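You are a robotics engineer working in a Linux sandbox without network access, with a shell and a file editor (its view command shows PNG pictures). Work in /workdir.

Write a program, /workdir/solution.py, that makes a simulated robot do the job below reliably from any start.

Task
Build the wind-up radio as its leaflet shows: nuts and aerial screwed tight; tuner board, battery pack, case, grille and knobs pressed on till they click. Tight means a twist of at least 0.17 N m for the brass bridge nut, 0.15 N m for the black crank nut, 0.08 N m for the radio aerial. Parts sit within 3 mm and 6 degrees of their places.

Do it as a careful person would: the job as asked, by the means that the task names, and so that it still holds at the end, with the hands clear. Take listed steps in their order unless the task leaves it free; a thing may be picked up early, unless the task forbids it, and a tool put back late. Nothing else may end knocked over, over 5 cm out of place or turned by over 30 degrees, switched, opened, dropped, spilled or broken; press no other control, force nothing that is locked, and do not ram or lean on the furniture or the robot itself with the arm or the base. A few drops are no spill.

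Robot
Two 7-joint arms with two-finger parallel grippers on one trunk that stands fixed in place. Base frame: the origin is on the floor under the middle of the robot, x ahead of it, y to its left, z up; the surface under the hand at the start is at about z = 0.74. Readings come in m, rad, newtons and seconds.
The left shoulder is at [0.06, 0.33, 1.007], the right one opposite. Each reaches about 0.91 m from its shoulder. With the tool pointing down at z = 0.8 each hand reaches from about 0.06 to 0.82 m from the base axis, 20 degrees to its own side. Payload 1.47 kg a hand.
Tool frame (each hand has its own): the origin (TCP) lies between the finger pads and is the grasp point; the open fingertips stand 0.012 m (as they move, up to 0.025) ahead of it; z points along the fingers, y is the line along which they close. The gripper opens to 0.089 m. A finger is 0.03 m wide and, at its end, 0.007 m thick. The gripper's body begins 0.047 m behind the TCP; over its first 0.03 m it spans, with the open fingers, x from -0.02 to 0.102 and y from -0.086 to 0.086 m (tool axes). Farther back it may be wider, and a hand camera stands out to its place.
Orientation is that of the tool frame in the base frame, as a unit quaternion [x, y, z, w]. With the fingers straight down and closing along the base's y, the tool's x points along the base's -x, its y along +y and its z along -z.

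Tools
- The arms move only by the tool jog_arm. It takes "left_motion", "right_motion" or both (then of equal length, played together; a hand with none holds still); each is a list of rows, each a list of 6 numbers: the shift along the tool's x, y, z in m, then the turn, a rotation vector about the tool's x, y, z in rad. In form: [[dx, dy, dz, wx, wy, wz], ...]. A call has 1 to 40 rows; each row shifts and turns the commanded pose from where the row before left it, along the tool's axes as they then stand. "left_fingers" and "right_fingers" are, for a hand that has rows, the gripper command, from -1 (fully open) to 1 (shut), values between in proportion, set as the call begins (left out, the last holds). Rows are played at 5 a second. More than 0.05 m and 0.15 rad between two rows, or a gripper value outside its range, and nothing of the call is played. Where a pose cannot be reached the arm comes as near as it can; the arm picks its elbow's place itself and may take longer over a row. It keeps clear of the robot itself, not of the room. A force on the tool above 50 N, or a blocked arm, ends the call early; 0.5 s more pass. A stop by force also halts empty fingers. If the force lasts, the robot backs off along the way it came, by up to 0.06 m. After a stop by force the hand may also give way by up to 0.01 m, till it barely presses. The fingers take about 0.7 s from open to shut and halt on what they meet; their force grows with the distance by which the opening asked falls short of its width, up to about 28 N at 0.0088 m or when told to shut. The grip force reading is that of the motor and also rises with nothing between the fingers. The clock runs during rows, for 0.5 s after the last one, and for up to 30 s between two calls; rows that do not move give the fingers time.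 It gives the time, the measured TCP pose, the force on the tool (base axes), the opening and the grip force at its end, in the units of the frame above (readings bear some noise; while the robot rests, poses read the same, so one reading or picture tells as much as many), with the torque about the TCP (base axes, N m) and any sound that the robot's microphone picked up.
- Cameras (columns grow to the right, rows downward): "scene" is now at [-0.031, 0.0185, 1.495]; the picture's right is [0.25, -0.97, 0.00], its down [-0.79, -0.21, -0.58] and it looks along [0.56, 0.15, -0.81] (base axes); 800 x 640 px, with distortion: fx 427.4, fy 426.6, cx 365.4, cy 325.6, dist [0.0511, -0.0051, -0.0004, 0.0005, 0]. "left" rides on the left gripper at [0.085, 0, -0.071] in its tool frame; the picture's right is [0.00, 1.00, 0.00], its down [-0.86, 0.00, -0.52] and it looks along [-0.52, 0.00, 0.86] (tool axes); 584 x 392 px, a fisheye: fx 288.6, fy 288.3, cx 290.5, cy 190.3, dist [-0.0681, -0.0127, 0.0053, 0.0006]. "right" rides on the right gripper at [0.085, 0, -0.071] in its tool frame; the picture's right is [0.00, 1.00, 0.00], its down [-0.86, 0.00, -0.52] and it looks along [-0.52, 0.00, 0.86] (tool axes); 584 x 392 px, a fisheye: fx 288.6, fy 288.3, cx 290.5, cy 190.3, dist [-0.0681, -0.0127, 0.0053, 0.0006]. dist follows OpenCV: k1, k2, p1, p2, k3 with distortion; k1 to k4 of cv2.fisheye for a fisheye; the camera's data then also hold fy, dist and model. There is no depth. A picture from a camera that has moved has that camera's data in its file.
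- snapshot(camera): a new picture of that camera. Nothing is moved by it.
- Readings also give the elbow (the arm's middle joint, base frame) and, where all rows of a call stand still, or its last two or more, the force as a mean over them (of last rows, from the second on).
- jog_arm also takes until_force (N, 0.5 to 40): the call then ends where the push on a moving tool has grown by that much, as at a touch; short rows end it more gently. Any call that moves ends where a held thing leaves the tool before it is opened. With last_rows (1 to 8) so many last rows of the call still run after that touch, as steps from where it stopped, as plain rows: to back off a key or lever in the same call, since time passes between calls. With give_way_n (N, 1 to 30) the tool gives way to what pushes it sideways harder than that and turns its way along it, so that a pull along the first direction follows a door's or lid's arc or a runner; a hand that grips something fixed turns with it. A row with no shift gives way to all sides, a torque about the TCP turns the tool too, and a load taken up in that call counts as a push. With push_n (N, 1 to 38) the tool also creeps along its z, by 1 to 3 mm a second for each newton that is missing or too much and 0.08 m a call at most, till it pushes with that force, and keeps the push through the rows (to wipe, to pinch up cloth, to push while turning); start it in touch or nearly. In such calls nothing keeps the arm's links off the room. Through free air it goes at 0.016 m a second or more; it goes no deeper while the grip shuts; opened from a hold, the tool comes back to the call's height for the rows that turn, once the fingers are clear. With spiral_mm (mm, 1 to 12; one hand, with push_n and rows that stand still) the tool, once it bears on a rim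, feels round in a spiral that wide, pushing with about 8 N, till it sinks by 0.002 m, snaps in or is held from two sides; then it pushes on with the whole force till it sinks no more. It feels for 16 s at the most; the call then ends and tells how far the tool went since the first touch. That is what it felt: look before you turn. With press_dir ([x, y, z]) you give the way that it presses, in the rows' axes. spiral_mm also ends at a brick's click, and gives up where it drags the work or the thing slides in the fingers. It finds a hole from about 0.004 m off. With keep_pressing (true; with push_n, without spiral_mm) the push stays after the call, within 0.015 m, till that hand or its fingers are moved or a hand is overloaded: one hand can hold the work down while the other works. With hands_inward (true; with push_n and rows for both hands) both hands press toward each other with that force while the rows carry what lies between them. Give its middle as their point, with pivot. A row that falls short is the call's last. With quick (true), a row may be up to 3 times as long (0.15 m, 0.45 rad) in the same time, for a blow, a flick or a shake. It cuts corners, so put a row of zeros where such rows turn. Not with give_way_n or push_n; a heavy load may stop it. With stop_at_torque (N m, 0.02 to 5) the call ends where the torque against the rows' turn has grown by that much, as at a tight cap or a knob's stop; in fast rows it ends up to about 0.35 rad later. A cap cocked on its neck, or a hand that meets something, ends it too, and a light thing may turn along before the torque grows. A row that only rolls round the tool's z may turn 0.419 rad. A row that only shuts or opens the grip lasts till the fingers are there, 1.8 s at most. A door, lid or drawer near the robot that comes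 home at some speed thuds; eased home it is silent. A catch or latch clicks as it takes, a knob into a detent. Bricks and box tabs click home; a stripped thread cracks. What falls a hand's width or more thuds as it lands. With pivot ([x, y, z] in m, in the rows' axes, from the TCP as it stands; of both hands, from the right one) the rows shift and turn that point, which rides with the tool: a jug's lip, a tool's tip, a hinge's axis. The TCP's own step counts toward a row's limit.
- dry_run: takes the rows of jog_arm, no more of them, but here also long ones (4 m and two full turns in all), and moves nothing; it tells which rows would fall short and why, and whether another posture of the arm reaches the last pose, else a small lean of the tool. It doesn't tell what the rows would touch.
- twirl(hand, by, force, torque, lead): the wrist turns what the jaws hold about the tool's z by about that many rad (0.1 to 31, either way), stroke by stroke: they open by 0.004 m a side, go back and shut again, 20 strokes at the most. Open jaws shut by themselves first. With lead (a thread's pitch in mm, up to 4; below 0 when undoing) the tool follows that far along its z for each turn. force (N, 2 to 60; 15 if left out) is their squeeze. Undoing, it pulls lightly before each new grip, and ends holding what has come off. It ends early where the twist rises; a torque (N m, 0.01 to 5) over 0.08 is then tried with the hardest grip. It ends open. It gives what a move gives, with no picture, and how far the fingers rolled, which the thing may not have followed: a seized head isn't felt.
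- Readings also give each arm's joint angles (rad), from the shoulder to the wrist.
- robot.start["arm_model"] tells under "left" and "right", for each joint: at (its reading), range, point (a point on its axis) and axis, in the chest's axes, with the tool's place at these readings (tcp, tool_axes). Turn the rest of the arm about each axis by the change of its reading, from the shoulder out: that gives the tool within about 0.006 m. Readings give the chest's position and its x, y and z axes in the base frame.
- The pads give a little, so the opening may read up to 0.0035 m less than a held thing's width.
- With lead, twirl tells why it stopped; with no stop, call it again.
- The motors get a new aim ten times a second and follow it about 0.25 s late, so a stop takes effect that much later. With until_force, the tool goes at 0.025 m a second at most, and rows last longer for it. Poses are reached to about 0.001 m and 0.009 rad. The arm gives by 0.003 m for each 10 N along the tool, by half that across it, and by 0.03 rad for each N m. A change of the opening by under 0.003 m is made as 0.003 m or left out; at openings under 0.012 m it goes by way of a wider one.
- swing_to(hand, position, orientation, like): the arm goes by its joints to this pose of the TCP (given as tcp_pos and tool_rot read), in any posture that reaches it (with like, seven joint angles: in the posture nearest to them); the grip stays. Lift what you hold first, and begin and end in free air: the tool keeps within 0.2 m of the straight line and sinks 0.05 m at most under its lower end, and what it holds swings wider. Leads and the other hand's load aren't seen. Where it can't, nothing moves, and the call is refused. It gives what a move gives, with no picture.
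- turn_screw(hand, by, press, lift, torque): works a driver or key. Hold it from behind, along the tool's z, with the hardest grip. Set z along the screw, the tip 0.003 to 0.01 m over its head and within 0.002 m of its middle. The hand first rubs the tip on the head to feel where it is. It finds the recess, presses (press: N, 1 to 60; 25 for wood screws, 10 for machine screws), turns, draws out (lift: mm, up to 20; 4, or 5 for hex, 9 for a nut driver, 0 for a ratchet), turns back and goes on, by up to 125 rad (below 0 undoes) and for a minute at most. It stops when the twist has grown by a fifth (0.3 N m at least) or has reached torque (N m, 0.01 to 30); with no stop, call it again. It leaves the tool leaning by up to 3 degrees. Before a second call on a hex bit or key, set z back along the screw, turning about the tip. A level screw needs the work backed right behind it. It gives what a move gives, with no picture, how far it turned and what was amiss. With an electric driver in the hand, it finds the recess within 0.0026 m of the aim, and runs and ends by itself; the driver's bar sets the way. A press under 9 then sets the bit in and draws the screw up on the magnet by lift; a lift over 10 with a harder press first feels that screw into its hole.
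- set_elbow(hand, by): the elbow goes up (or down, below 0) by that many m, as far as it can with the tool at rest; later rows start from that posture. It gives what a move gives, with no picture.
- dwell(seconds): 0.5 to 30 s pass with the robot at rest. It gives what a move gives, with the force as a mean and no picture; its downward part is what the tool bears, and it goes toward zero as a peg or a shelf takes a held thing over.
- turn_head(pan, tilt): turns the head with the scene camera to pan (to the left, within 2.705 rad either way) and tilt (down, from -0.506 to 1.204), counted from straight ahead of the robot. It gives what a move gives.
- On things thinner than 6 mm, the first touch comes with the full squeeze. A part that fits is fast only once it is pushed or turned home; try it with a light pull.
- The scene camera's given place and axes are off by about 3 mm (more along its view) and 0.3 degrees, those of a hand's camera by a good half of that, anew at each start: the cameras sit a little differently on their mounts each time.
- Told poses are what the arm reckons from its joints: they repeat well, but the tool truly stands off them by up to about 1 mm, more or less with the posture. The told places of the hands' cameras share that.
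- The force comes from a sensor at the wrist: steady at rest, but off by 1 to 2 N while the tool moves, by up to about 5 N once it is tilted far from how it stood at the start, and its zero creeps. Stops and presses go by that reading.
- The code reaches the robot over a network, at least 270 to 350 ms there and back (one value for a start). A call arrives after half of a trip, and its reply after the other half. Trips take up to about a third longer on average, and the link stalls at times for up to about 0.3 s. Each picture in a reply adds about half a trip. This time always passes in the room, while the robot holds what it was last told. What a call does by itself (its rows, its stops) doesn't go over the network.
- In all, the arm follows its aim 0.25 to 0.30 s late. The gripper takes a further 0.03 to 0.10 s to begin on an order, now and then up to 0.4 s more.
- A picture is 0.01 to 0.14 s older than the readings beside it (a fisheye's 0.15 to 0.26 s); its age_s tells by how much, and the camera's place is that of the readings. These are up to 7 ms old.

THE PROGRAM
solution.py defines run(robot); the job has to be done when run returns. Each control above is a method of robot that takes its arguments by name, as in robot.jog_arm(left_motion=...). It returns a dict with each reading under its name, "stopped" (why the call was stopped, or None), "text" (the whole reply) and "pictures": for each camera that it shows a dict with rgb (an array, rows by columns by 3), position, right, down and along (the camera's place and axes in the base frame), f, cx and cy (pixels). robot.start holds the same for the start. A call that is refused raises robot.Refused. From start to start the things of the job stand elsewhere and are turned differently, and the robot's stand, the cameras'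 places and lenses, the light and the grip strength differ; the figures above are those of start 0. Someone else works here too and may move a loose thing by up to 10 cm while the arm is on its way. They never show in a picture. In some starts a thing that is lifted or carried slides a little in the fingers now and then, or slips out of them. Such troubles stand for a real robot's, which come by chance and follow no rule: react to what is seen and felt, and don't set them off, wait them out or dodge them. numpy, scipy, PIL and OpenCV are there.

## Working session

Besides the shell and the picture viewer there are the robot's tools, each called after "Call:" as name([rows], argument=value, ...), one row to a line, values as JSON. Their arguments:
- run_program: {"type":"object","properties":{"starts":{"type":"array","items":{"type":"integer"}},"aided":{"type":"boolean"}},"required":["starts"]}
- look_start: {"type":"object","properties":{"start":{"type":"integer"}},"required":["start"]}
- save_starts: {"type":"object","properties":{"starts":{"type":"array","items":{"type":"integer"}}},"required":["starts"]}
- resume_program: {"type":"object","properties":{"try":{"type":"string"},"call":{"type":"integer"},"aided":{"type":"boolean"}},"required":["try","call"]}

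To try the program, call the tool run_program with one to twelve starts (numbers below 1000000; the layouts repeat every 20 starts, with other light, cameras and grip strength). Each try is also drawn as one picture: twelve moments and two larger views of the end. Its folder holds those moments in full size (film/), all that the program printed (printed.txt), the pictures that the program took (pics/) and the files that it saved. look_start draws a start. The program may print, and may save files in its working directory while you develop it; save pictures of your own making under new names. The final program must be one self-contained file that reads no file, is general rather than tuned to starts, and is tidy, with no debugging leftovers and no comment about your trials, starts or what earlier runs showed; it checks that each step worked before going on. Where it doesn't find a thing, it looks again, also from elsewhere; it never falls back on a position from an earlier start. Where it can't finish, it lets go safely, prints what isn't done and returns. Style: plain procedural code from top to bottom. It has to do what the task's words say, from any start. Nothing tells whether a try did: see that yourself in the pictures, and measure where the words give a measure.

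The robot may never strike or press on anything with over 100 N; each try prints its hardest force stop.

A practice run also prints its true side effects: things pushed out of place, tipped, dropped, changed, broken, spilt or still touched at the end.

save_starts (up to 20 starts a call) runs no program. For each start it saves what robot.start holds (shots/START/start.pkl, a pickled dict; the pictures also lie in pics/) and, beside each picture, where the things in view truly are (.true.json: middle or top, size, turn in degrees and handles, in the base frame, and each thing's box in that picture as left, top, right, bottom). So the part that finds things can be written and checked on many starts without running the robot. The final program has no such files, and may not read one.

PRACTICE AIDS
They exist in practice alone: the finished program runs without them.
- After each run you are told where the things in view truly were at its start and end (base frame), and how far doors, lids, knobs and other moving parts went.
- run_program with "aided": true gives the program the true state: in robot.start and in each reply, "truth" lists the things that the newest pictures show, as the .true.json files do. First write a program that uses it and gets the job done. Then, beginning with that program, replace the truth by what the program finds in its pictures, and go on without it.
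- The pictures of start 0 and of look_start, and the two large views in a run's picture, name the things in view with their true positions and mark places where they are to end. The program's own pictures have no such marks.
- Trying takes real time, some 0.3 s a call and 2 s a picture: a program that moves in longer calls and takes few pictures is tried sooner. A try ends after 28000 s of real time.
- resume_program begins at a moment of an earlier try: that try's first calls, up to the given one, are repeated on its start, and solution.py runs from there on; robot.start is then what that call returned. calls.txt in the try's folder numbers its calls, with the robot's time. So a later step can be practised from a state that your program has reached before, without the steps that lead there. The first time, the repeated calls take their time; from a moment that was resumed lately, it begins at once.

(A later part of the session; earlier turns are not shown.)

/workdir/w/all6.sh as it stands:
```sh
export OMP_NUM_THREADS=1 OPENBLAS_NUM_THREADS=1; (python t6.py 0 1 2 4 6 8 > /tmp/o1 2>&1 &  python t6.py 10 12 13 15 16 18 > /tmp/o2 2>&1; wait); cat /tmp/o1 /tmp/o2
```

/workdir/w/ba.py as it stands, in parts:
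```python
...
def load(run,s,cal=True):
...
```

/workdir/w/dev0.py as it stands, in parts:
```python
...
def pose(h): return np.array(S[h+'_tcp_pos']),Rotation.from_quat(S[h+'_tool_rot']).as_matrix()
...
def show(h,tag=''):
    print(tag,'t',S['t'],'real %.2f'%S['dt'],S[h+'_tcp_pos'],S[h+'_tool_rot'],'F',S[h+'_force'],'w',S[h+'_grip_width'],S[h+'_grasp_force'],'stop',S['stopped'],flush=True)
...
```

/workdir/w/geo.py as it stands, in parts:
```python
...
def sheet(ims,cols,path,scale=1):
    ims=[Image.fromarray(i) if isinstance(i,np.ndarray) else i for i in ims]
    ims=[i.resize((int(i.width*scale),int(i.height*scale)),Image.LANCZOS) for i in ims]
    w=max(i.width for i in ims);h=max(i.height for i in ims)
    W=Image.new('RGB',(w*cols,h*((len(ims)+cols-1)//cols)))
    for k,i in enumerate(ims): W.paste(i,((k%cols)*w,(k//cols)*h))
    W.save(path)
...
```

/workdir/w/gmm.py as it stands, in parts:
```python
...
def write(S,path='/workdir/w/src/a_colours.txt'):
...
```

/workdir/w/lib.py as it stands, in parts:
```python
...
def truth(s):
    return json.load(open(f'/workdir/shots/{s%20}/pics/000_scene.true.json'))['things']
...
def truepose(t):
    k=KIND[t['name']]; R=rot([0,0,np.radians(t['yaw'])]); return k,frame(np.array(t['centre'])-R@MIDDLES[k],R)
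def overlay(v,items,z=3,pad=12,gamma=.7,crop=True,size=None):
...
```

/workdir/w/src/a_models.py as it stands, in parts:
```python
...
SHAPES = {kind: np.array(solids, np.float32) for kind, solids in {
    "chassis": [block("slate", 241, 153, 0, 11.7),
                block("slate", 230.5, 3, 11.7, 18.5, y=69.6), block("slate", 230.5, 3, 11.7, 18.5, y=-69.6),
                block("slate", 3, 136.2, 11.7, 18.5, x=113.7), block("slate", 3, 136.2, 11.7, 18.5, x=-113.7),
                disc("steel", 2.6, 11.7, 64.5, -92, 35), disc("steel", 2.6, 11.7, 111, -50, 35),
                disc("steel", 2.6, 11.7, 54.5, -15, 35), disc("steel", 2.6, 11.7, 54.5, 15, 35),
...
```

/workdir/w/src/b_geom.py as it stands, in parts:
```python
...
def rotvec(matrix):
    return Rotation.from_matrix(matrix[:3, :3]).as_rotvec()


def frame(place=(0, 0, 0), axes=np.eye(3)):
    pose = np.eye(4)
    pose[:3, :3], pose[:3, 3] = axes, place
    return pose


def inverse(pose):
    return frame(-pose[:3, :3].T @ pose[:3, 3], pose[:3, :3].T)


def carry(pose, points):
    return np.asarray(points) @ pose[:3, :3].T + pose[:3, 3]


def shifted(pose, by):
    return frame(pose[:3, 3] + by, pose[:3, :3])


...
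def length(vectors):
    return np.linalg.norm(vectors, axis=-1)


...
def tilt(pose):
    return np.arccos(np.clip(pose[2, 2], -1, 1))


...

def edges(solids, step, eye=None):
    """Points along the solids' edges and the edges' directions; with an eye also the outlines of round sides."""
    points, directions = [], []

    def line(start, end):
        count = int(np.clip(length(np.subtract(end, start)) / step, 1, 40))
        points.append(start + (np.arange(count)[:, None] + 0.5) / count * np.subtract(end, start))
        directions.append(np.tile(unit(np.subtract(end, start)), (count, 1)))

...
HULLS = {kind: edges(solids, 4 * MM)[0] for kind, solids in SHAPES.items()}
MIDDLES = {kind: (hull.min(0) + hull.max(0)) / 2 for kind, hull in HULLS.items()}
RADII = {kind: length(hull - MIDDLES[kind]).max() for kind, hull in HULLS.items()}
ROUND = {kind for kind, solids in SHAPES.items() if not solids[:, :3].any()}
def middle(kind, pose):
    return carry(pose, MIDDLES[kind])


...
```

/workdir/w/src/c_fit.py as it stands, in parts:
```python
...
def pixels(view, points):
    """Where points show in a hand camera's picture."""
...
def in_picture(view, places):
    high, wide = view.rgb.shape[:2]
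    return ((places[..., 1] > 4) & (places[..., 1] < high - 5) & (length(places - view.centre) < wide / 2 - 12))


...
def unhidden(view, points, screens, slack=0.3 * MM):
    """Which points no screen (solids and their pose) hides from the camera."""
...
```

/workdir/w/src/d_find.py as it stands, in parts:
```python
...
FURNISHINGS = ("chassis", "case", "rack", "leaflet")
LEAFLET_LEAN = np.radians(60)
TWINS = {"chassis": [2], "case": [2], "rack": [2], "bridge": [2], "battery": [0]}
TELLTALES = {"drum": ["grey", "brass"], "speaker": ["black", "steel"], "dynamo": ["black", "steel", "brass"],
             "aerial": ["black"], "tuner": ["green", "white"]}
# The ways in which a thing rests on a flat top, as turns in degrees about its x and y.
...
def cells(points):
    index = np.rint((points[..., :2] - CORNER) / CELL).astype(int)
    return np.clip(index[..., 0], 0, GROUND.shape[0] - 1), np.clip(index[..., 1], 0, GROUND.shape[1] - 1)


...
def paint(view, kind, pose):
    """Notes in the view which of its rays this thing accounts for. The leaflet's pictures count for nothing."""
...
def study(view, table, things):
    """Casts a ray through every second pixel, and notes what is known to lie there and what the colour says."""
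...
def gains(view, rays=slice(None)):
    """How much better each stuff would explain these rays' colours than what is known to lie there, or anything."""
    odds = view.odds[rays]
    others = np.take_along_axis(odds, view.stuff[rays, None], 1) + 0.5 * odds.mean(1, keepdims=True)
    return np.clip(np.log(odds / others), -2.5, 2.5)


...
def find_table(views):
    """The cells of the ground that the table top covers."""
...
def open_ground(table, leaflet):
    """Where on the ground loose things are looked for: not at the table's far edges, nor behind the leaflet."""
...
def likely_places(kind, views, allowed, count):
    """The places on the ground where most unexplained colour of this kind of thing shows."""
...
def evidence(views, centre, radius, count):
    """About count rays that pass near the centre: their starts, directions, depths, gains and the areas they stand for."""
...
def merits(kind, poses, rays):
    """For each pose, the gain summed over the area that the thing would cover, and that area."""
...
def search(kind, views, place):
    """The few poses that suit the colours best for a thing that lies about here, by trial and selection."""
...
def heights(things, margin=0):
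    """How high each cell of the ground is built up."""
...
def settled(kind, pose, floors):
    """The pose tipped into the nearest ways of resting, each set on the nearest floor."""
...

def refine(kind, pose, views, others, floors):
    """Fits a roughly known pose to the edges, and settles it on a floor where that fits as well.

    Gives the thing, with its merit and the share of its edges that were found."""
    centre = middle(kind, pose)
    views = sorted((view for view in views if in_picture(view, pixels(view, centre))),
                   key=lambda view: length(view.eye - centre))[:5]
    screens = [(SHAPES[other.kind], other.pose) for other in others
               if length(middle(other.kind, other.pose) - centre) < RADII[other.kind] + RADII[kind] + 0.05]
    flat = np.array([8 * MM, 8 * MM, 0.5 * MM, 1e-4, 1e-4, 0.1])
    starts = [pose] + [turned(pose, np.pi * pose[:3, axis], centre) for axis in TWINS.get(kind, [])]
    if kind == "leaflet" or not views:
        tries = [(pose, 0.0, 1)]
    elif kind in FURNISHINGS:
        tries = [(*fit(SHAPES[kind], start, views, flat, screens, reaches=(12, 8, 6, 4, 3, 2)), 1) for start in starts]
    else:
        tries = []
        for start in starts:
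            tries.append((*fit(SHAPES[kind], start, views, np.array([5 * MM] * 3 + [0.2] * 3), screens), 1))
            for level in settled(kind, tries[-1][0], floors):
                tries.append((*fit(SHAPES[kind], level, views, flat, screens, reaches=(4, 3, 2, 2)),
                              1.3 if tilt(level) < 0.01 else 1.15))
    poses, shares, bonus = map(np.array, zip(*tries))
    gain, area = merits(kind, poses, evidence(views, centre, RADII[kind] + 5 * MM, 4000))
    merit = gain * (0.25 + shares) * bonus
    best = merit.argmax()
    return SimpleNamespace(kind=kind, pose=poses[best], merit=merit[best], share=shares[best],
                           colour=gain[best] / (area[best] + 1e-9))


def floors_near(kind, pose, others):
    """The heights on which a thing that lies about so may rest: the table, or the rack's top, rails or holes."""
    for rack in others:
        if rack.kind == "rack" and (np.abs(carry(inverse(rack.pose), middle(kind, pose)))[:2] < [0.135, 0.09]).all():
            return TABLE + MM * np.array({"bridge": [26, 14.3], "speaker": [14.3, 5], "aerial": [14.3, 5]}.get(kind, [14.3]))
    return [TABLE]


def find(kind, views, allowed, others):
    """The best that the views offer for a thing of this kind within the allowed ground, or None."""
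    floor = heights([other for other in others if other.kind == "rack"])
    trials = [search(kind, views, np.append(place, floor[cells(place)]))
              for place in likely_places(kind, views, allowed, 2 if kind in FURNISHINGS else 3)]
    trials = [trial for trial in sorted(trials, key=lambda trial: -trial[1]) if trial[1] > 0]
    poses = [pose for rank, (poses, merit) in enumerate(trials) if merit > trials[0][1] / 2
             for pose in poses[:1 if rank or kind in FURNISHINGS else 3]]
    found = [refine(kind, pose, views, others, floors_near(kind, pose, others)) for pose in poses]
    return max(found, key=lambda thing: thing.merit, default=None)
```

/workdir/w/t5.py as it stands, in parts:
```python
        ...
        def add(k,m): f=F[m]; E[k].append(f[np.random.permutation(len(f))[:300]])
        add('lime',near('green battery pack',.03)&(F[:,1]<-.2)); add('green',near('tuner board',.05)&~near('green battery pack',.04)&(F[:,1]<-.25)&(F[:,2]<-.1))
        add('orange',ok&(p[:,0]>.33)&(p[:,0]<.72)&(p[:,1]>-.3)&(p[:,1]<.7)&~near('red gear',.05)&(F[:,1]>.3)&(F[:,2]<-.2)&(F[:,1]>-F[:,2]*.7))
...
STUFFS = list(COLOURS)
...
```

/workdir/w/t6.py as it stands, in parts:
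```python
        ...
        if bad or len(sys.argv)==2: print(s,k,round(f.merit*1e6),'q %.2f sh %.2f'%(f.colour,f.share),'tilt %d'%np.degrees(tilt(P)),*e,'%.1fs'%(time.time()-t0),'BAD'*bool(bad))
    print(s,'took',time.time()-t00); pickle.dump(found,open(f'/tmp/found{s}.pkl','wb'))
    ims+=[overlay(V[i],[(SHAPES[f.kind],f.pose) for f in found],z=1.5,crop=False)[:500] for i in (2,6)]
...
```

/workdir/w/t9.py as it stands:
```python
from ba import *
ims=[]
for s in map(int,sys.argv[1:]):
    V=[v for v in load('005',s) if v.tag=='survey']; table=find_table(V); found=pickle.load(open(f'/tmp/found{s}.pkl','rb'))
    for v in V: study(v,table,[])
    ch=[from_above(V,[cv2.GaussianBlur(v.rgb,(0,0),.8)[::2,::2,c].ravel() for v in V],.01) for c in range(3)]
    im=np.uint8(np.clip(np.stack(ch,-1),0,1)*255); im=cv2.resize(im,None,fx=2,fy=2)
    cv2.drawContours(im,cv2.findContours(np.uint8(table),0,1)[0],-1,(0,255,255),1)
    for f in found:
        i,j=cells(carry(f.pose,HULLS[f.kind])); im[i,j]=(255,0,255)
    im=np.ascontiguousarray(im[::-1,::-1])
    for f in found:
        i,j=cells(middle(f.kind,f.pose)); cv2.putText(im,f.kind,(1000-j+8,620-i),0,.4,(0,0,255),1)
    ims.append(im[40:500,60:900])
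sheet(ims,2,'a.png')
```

```bash
cd /workdir/w; cat gmm.py t5.py; cat > t10.py <<'E'
from ba import *
ims=[]
for s in (0,2,4,6):
    V=[v for v in load('005',s) if v.tag=='survey']; table=find_table(V); found=pickle.load(open(f'/tmp/found{s}.pkl','rb'))
    for v in V: study(v,table,found[:5])
    t=[t for t in truth(s) if t['name']=='tuner board'][0]; c=np.array(t['centre'])
    print(s,c,likely_places('tuner',V,open_ground(table,found[0]),4))
    P,m=search('tuner',V,np.array([*c[:2],.74])); print(m*1e6,middle('tuner',P[0])-c)
    W=sorted([v for v in V if in_picture(v,pixels(v,c))],key=lambda v:length(v.eye-c))[:2]
    for v in W:
        ims.append(overlay(v,[(SHAPES['tuner'],P[0])],size=230))
        u=SimpleNamespace(**vars(v)); g=gains(v)[:,[STUFFS.index(k) for k in('brass','green','white')]].reshape(*v.size,3)
        u.rgb=cv2.resize(np.float32(g/5+.5)*(v.depth>0).reshape(*v.size,1),None,fx=2,fy=2,interpolation=0); ims.append(overlay(u,[(SHAPES['tuner'],P[0])],size=230,gamma=1))
sheet(ims,8,'a.png')
E
python t10.py
```

```text
import numpy as np
K=dict(table=5,room=6,wood=3,paper=3,teal=3,blue=3,red=4,orange=3,yellow=3,lime=3,green=3,white=3,cream=3,brass=4,steel=4,grey=3,black=3,slate=3,hole=3)
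def gmm(f,k):
    f=f[np.random.permutation(len(f))[:20000]]
    o=np.argsort(f[:,0]); mu=np.array([np.median(f[c],0) for c in np.array_split(o,k)]); sg=np.tile([.3,.15,.15],(k,1)); pi=np.ones(k)/k
    for _ in range(60):
        p=pi*np.exp(-.5*(((f[:,None]-mu)/sg)**2).sum(2))/sg.prod(1); r=p/(p.sum(1,keepdims=True)+.25)
        n=r.sum(0)+1e-9; pi=n/n.sum(); mu=r.T@f/n[:,None]; v=np.array([r[:,j]@(f-mu[j])**2/n[j] for j in range(k)])
        c=np.sqrt(v[:,1:].mean(1)+.012**2); sg=np.stack([np.sqrt(v[:,0]+.03**2),c,c],1)
    o=np.argsort(-mu[:,0]); return [tuple(int(round(100*x)) for x in (pi[j],*mu[j],*sg[j,:2])) for j in o]
def write(S,path='/workdir/w/src/a_colours.txt'):
    out=[]
    for s,k in K.items():
        g=gmm(S[s],k); lines=[', '.join(map(str,g[i:i+3])) for i in range(0,k,3)]
        out.append('    "%s": [%s],'%(s,(',\n'+' '*(len(s)+9)).join(lines)))
    txt='COLOURS = {\n'+'\n'.join(out)+'\n}\n'
    src=open('/workdir/w/src/a_models.py').read(); a=src.index('COLOURS = {'); b=src.index('STUFFS =')
    open('/workdir/w/src/a_models.py','w').write(src[:a]+txt+src[b:]); print(txt)
from t4 import *
import gmm
X,Y=pickle.load(open('col.pkl','rb')); S={STUFFS[c]:X[Y[:,0]==c] for c in np.unique(Y[:,0])}
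E={k:[] for k in ('orange','lime','green','room','paper')}
for s in (0,1,2,4,8,10,12,13,15,16,18):
    T={t['name']:t for t in truth(s)}
    for v in load('005',s):
        g=np.stack(np.meshgrid(np.arange(0,584,2.),np.arange(0,392,2.)),-1).reshape(-1,2); D=sight_lines(v,g); F=feat(cv2.GaussianBlur(v.rgb,(0,0),.8)[::2,::2],tablecol(v)).reshape(-1,3)
        ok=in_picture(v,g)&(cast_at(*v.screens[0],v.eye,D)[0]>9); p=v.eye+D*((.75-v.eye[2])/np.minimum(D[:,2],-.01))[:,None]
        near=lambda n,r:ok&(length(p[:,:2]-T[n]['centre'][:2])<r)
        def add(k,m): f=F[m]; E[k].append(f[np.random.permutation(len(f))[:300]])
        add('lime',near('green battery pack',.03)&(F[:,1]<-.2)); add('green',near('tuner board',.05)&~near('green battery pack',.04)&(F[:,1]<-.25)&(F[:,2]<-.1))
        add('orange',ok&(p[:,0]>.33)&(p[:,0]<.72)&(p[:,1]>-.3)&(p[:,1]<.7)&~near('red gear',.05)&(F[:,1]>.3)&(F[:,2]<-.2)&(F[:,1]>-F[:,2]*.7))
        add('room',ok&(D[:,2]<-.4)&((p[:,0]<.19)|(p[:,1]<-.58)))
        add('paper',ok&(D[:,2]<-.4)&(p[:,0]>.83)&(p[:,0]<.95)&(p[:,1]>.1)&(p[:,1]<.3))
for k in E: S[k]=np.concatenate(E[k])
src=open('src/a_models.py').read(); a=src.index('STUFFS ='); b=src.index('def disc')
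open('src/a_models.py','w').write(src[:a]+'''# How each stuff looks beside the table top, from lit to shaded, all in hundredths: a shade's share, its brightness,
# redness and blueness (see shades), and how much its brightness and its hue vary.
COLOURS = {
}
STUFFS = list(COLOURS)


'''+src[b:])
gmm.write(S)
0 [0.63 0.38 0.75] [array([0.3 , 0.52]), array([ 0.58, -0.09]), array([ 0.69, -0.04]), array([0.84, 0.02])]
2288.921 [-0. -0.  0.]
2 [0.38 0.32 0.75] [array([0.4 , 0.59]), array([ 0.62, -0.14]), array([ 0.7 , -0.44]), array([0.51, 0.81])]
1890.5627 [ 0. -0. -0.]
4 [0.35 0.14 0.74] [array([ 0.46, -0.32]), array([ 0.36, -0.2 ]), array([0.39, 0.33]), array([ 0.47, -0.1 ])]
-125.27869 [-0.   -0.    0.01]
6 [0.31 0.1  0.77] [array([0.32, 0.47]), array([0.77, 0.33]), array([ 0.33, -0.27]), array([ 0.58, -0.21])]
337.2708 [-0. -0.  0.]
```

View /workdir/w/a.png

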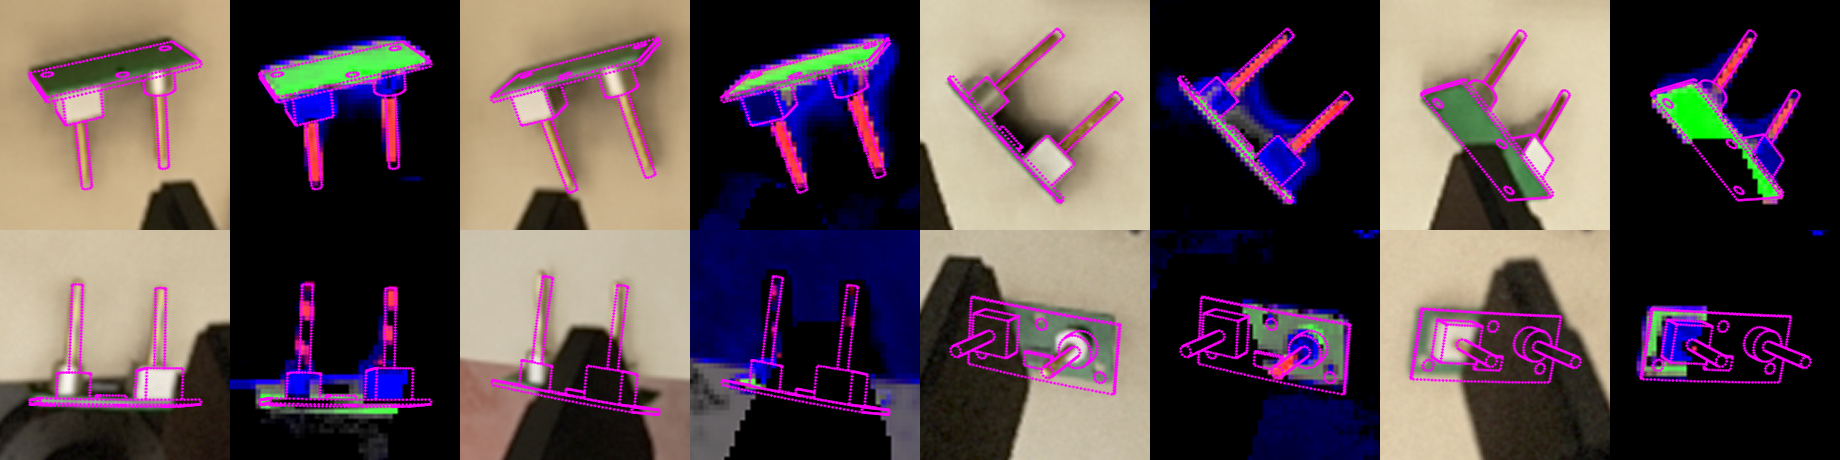

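```bash
cd /workdir/w; python - <<'E'
s=open('src/d_find.py').read()
def rep(a,b):
    global s
    assert a in s,a
    s=s.replace(a,b)
i=s.index('def find(kind')
s=s[:i]+'''def offers(kind, views, allowed, others):
    """What the views offer as a thing of this kind at its likeliest places."""
    racks = [other for other in others if other.kind == "rack"]
    floor = heights(racks)
    trials = [search(kind, views, np.append(place, floor[cells(place)]))
              for place in likely_places(kind, views, allowed, 2 if kind in FURNISHINGS else 4)]
    least = max([merit for _, merit in trials] + [0]) / 3
    poses = [poses[0] for poses, merit in trials if merit > least]
    if kind == "aerial":
        poses += [pose for pose in (rack.pose @ AERIAL_IN_RACK for rack in racks) if allowed[cells(pose[:3, 3])]]
    return [refine(kind, pose, views, others) for pose in poses]


def overlap(first, second):
    """How much of the smaller one's outline lies inside the other."""
    small, big = sorted((first, second), key=lambda thing: RADII[thing.kind])
    core = (HULLS[small.kind][::3] + MIDDLES[small.kind]) / 2
    return np.mean(clearance(SHAPES[big.kind], carry(inverse(big.pose) @ small.pose, core)) < 2 * MM)


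def identify(kinds, views, allowed, things):
    """Adds to the things those of these kinds that the views show. Where two claim one place, the better fit has it."""
    kinds = list(kinds)
    claims = [claim for kind in dict.fromkeys(kinds) for claim in offers(kind, views, allowed, things)]
    for claim in sorted(claims, key=lambda claim: -claim.merit):
        if claim.kind in kinds and credible(claim) and all(overlap(claim, thing) < 0.3 for thing in things):
            kinds.remove(claim.kind)
            things.append(claim)
            for view in views:
                paint(view, claim.kind, claim.pose)
    return kinds


def credible(thing):
    return thing.colour > 0.3 and (thing.colour * thing.share > 0.3 or thing.kind == "leaflet")
'''
rep('def refine(kind, pose, views, others, floors):','def refine(kind, pose, views, others):')
rep('settled(kind, tries[-1][0], floors)','settled(kind, tries[-1][0], floors_near(kind, pose, others))')
rep('"tuner": ["green", "white"]','"tuner": ["green"]')
rep('LEAFLET_LEAN =','AERIAL_IN_RACK = frame([0.1, 0.052, 5 * MM])\nLEAFLET_LEAN =')
open('src/d_find.py','w').write(s)
s=open('src/b_geom.py').read()
rep('''def edges(''','''def clearance(solids, points):
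    """About how far each point is from the nearest solid (below 0 inside it)."""
    boxy, x, y, z0, z1, a, b, _ = solids.T
    dx, dy, z = np.abs(points[..., 0:1] - x), np.abs(points[..., 1:2] - y), points[..., 2:3]
    aside = np.where(boxy, np.maximum(dx - a, dy - b), np.hypot(dx, dy) - a - (b - a) * np.clip((z - z0) / (z1 - z0), 0, 1))
    return np.maximum(aside, np.maximum(z0 - z, z - z1)).min(-1)


def edges(''')
open('src/b_geom.py','w').write(s)
E
cat > t6.py <<'E'
from ba import *
ORDER=['bridge','battery','tuner','red gear','knob','knob','crank','speaker','drum','grille','cream gear','dynamo','brass nut','brass nut','spacer','spacer','black nut','aerial']
for s in map(int,sys.argv[1:]):
    V=[v for v in load('005',s) if v.tag=='survey']; t00=time.time()
    table=find_table(V)
    for v in V: study(v,table,[])
    T=[(truepose(t)[0],t) for t in truth(s)]; found=[]
    identify(['leaflet'],V,table,found); allowed=open_ground(table,found[0])
    m0=identify(['case','chassis','rack'],V,allowed,found)
    m1=identify(ORDER,V,allowed,found); m2=identify(m1,V,allowed,found)
    for f in found:
        k,P=f.kind,f.pose
        ts=[t for kk,t in T if kk==k]; e=''; bad=not ts and (tilt(P)>.01) and k!='leaflet'
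        if ts: t=min(ts,key=lambda t:length(middle(k,P)-t['centre'])); e=((middle(k,P)-t['centre'])*1e3).round(),t['tilt']; bad=length(e[0])>3.5 or abs(np.degrees(tilt(P))-t['tilt'])%(176 if k=='spacer' else 999)>5 or (k not in ROUND and t['tilt']==0 and length(rotvec(P@inverse(truepose(t)[1])))>.05)
        if bad or len(sys.argv)==2: print(s,k,round(f.merit*1e6),'q %.2f sh %.2f'%(f.colour,f.share),'tilt %d'%np.degrees(tilt(P)),*e,'BAD'*bool(bad))
    print(s,'took %.0f'%(time.time()-t00),'missing',m0,m1,m2); pickle.dump(found,open(f'/tmp/found{s}.pkl','wb'))
E
bash all6.sh; python t9.py 0 1 2 4 6 15
```

```text
0 black nut 307 q 0.89 sh 0.40 tilt 78 BAD
0 brass nut 255 q 1.24 sh 0.48 tilt 90 [-4. -1.  5.] 0 BAD
0 took 26 missing [] ['dynamo', 'spacer', 'spacer', 'aerial'] ['dynamo', 'spacer', 'aerial']
1 brass nut 378 q 1.25 sh 0.53 tilt 75 [ 0. -3.  1.] 0 BAD
1 black nut 279 q 0.59 sh 0.65 tilt 70 BAD
1 took 26 missing [] ['dynamo', 'spacer', 'black nut', 'aerial'] ['dynamo', 'aerial']
2 knob 569 q 1.33 sh 0.62 tilt 76 BAD
2 black nut 431 q 2.04 sh 0.32 tilt 55 BAD
2 took 26 missing [] ['tuner', 'dynamo', 'brass nut', 'spacer', 'spacer', 'aerial'] ['tuner', 'brass nut', 'spacer', 'spacer', 'aerial']
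Traceback (most recent call last):
  File "/workdir/w/t6.py", line 8, in <module>
    identify(['leaflet'],V,table,found); allowed=open_ground(table,found[0])
                                                                   ~~~~~^^^
IndexError: list index out of range
Traceback (most recent call last):
  File "/workdir/w/t6.py", line 8, in <module>
    identify(['leaflet'],V,table,found); allowed=open_ground(table,found[0])
                                                                   ~~~~~^^^
IndexError: list index out of range
```

View /workdir/w/a.png

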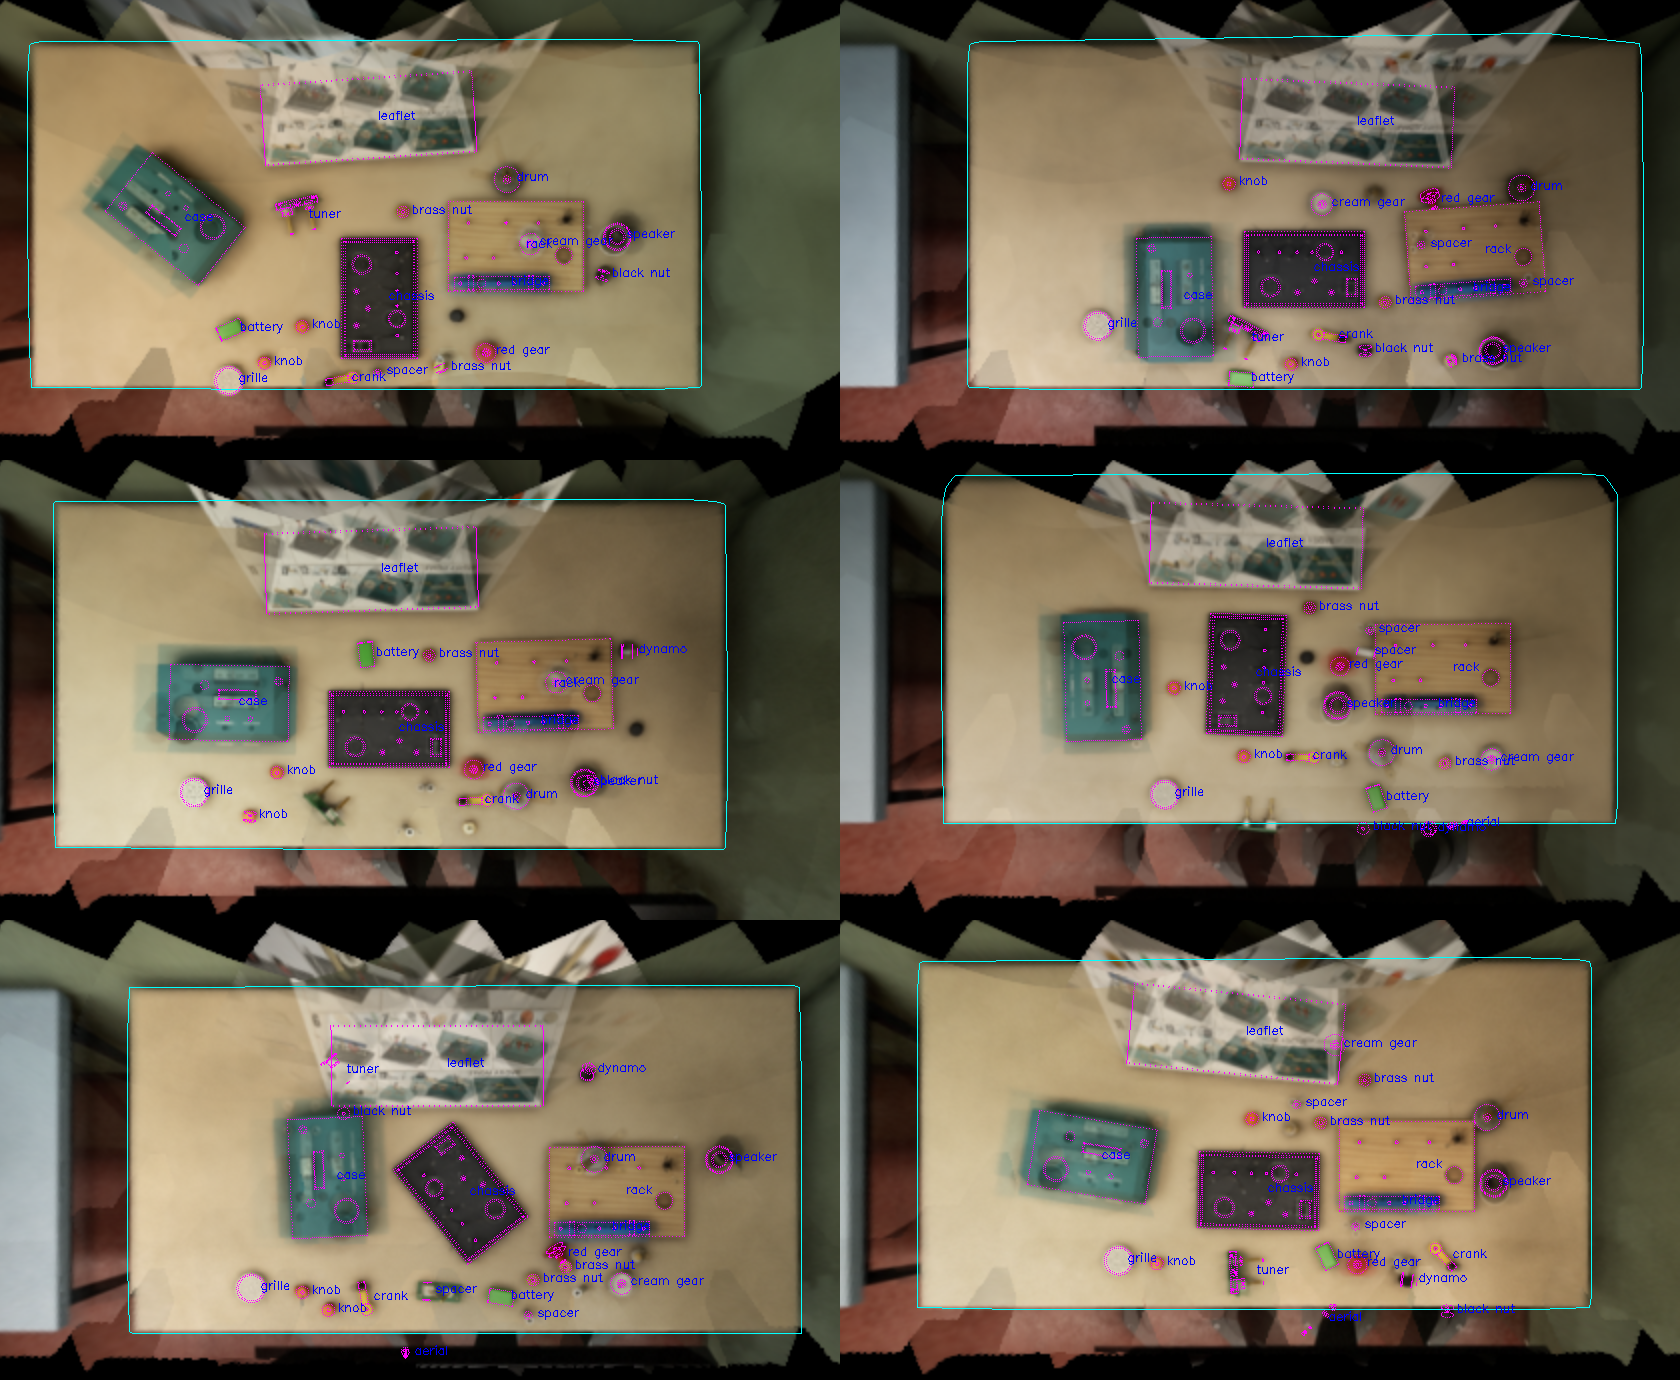

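```bash
cd /workdir/w; cat > label.py <<'E'
from ba import *
def bbc(k,P): h=carry(P,HULLS[k]); return (h.min(0)+h.max(0))/2
for s in map(int,sys.argv[1:]):
    A=load('005',s); V=[v for v in A if v.tag=='survey']; table=find_table(V)
    for v in A: study(v,table,[])
    th=[]; f=max(offers('leaflet',V,table,[]),key=lambda f:f.merit); th.append(f); print(s,'leaflet',f.colour)
    for v in A: paint(v,f.kind,f.pose)
    allowed=open_ground(table,f); f=max(offers('rack',V,allowed,[]),key=lambda f:f.merit); th.append(f)
    for v in A: paint(v,f.kind,f.pose)
    for t in sorted(truth(s),key=lambda t:-RADII[truepose(t)[0]]):
        k,P=truepose(t); c=np.array(t['centre']); W=sorted([v for v in A if in_picture(v,pixels(v,c)) and unhidden(v,c[None],v.screens)[0]],key=lambda v:length(v.eye-c))[:5]
        scr=[(SHAPES[o.kind],o.pose) for o in th if length(middle(o.kind,o.pose)-c)<RADII[o.kind]+RADII[k]+.05]
        if t['tilt']<=1:
            P,sh=fit(SHAPES[k],P,W,np.array([.001,.001,.0003,1e-4,1e-4,.01]),scr,reaches=(3,2,2))
        else:
            a=np.radians(t['tilt']); tips=[[0,a,0]] if k in ROUND else [[a,0,0],[-a,0,0]] if k=='tuner' else [[0,a,0]]
            Ps=[frame(axes=rot([0,0,y])@rot(x)) for y in np.linspace(0,2*np.pi,36,endpoint=False) for x in tips]; Ps=np.array([shifted(Q,c-bbc(k,Q)) for Q in Ps])
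            m=merits(k,Ps,evidence(W,c,RADII[k]+.005,3000))[0]; R=[fit(SHAPES[k],Ps[i],W,np.array([.002]*3+[.1]*3),scr,reaches=(4,3,2,2)) for i in np.argsort(-m)[:6]]
            m=merits(k,np.array([r[0] for r in R]),evidence(W,c,RADII[k]+.005,3000))[0]
            P,sh=R[int(np.argmax([r[1]*(x+3e-4) for r,x in zip(R,m)]))]
            print(s,k,t['tilt'],'%.0f'%np.degrees(tilt(P)),'sh %.2f'%sh,((bbc(k,P)-c)*1e3).round())
        th.append(SimpleNamespace(kind=k,pose=P,share=sh))
        for v in A: paint(v,k,P)
    rack=th[1]; c=carry(rack.pose@AERIAL_IN_RACK,[0,0,.03]); W=sorted([v for v in A if in_picture(v,pixels(v,c))],key=lambda v:length(v.eye-c))[:5]
    P,sh=fit(SHAPES['aerial'],rack.pose@AERIAL_IN_RACK,W,np.array([.003]*3+[.03]*3)); th.append(SimpleNamespace(kind='aerial',pose=P,share=sh)); print(s,'aerial',(inverse(rack.pose)@P)[:3,3]*1e3,np.degrees(tilt(P)),sh)
    for v in A: paint(v,'aerial',P)
    for k in ('knob','knob','black nut'):
        al=allowed&(GROUND[...,0]>GROUND[table][:,0].min()+.01); R=[]; H=heights([rack])
        for p in likely_places(k,V,al,4):
            c=np.append(p,.75); W=sorted([v for v in A if in_picture(v,pixels(v,c)) and unhidden(v,c[None],v.screens)[0]],key=lambda v:length(v.eye-c))[:5]
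            R.append(fit(SHAPES[k],frame([*p,H[cells(p)]]),W,np.array([.008,.008,.0003,1e-4,1e-4,.01]),reaches=(8,6,4,3,2,2)))
        P,sh=max(R,key=lambda r:r[1]); th.append(SimpleNamespace(kind=k,pose=P,share=sh)); print(s,k,P[:3,3],'%.2f'%sh)
        for v in A: paint(v,k,P)
    pickle.dump((table,th),open(f'lab{s}.pkl','wb'))
E
export OMP_NUM_THREADS=1 OPENBLAS_NUM_THREADS=1; (python label.py 0 1 2 4 6 8 > /tmp/o1 2>&1 &  python label.py 10 12 13 15 16 18 > /tmp/o2 2>&1; wait); cat /tmp/o1 /tmp/o2 | cut -c1-70 | paste - - - | column -t -s$'\t'
```

```text
bash: column: command not found
```

```bash
cd /workdir/w; cat /tmp/o1 /tmp/o2 | cut -c1-70 | paste - - - ; cat > t11.py <<'E'
from ba import *
ims=[]; ks=sys.argv[1].split(',')
for k in ks:
  for s in (0,1,2,4,6,8,10,12,13,15,16,18):
    A=load('005',s); table,th=pickle.load(open(f'lab{s}.pkl','rb')); f=[f for f in th if f.kind==k][0]; c=middle(k,f.pose)
    W=sorted([v for v in A if in_picture(v,pixels(v,c)) and unhidden(v,c[None],v.screens)[0]],key=lambda v:length(v.eye-c))
    ims.append(overlay(W[0],[(SHAPES[k],f.pose)],size=150,pad=6))
sheet(ims,12,'a.png')
E
python t11.py "black nut,knob,dynamo,aerial,tuner,spacer,brass nut"
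```

```text
0 leaflet 1.9748591	0 tuner 109 108 sh 0.21 [-0.  0.  0.]	0 battery 90 91 sh 0.51 [-0.  1. -1.]
0 dynamo 128 131 sh 0.54 [-1.  2.  1.]	0 aerial [101.23  51.98   5.48] 0.11714994871090409 0.55268884	0 knob [0.41 0.37 0.74] 0.72
0 knob [0.33 0.45 0.74] 0.72	0 black nut [0.43 0.06 0.74] 0.74	1 leaflet 1.6857224
1 tuner 109 109 sh 0.20 [-0. -0.  0.]	1 battery 90 89 sh 0.40 [ 1. -0. -1.]	1 red gear 64 62 sh 0.23 [1. 1. 0.]
1 aerial [99.73 51.87  5.18] 0.17596801854676394 0.49933687	1 knob [0.33 0.08 0.74] 0.78	1 knob [0.69 0.2  0.74] 0.75
1 black nut [ 0.36 -0.07  0.74] 0.78	2 leaflet 1.8572679	2 tuner 109 108 sh 0.21 [ 0. -0.  0.]
2 battery 90 93 sh 0.57 [ 0. -0. -1.]	2 dynamo 90 90 sh 0.46 [ 1. -0. -0.]	2 aerial [100.07  51.72   4.21] 0.13609507877261465 0.52609426
2 knob [0.43 0.42 0.74] 0.78	2 knob [0.34 0.48 0.74] 0.77	2 black nut [ 0.52 -0.29  0.74] 0.70
4 leaflet 0.0	4 tuner 90 91 sh 0.43 [-0.  2. -0.]	4 battery 90 92 sh 0.48 [ 0. -0. -2.]
4 spacer 90 90 sh 0.62 [-0.  0.  1.]	4 aerial [99.43 51.27  5.12] 0.17079858878148027 0.46556767073762056	4 knob [0.6  0.31 0.74] 0.70
4 knob [0.46 0.17 0.74] 0.66	4 black nut [0.66 0.04 0.74] 0.62	6 leaflet 1.9029565
6 battery 90 90 sh 0.47 [ 0.  1. -0.]	6 red gear 72 71 sh 0.27 [ 0.  1. -1.]	6 aerial [99.65 51.82  5.34] 0.29863031163038184 0.63829356
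6 knob [0.31 0.37 0.74] 0.61	6 knob [0.28 0.32 0.74] 0.57	6 black nut [ 0.75 -0.19  0.74] 0.67
8 leaflet 1.9085538	8 tuner 109 109 sh 0.20 [-0. -0. -0.]	8 battery 90 90 sh 0.38 [-0. -0. -0.]
8 cream gear 46 46 sh 0.52 [ 0. -1.  2.]	8 aerial [99.84 51.56  6.05] 0.17150151862627475 0.625793	8 knob [0.37 0.58 0.74] 0.66
8 knob [0.4  0.36 0.74] 0.58	8 black nut [ 0.37 -0.14  0.74] 0.77	10 leaflet 0.0
10 tuner 109 108 sh 0.26 [ 0.  0. -0.]	10 battery 90 89 sh 0.43 [ 1. -0. -1.]	10 spacer 90 91 sh 0.67 [-1.  0.  1.]
10 aerial [99.07 51.57  4.25] 0.350888721466954 0.54910076	10 knob [0.4  0.46 0.74] 0.69	10 knob [0.58 0.36 0.74] 0.58
10 black nut [ 0.42 -0.04  0.74] 0.73	12 leaflet 1.182753	12 tuner 109 109 sh 0.19 [-0. -0.  0.]
12 drum 23 24 sh 0.25 [ 0. -0. -0.]	12 battery 90 90 sh 0.43 [ 0.  0. -1.]	12 aerial [100.67  51.99   5.47] 0.11009526472731042 0.5964692
12 knob [0.52 0.52 0.74] 0.64	12 knob [0.52 0.38 0.74] 0.62	12 black nut [ 0.42 -0.24  0.74] 0.71
13 leaflet 1.9552819	13 tuner 116 116 sh 0.26 [0. 0. 1.]	13 battery 90 92 sh 0.57 [-1. -0. -1.]
13 aerial [99.77 52.81  5.02] 0.3056062315680669 0.5766089	13 knob [0.37 0.4  0.74] 0.74	13 knob [0.42 0.33 0.74] 0.59
13 black nut [ 0.44 -0.3   0.74] 0.62	15 leaflet 2.0839849	15 tuner 109 110 sh 0.26 [-1.  1.  0.]
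15 battery 90 92 sh 0.50 [ 1.  1. -1.]	15 cream gear 46 46 sh 0.48 [ 1. -1.  0.]	15 aerial [99.66 51.33  6.29] 0.30214288047841503 0.53534174
15 knob [0.37 0.34 0.74] 0.65	15 knob [0.66 0.15 0.74] 0.63	15 black nut [ 0.34 -0.15  0.74] 0.56
16 leaflet 1.969233	16 tuner 109 109 sh 0.20 [-0.  0.  0.]	16 battery 90 91 sh 0.50 [ 0.  0. -1.]
16 red gear 180 179 sh 0.59 [-0. -0.  0.]	16 aerial [99.05 52.23  5.11] 0.31397011133887587 0.54695576	16 knob [0.34 0.54 0.74] 0.83
16 knob [0.4  0.59 0.74] 0.82	16 black nut [0.4  0.03 0.74] 0.80	18 leaflet 1.8226657
18 tuner 109 108 sh 0.23 [-1.  0.  0.]	18 drum 30 30 sh 0.31 [-0. -0. -0.]	18 battery 90 88 sh 0.52 [-0.  1. -1.]
18 aerial [99.14 52.33  5.14] 0.27692679298204886 0.55579716	18 knob [ 0.33 -0.11  0.74] 0.78	18 knob [0.65 0.11 0.74] 0.71
18 black nut [ 0.35 -0.33  0.74] 0.72		
```

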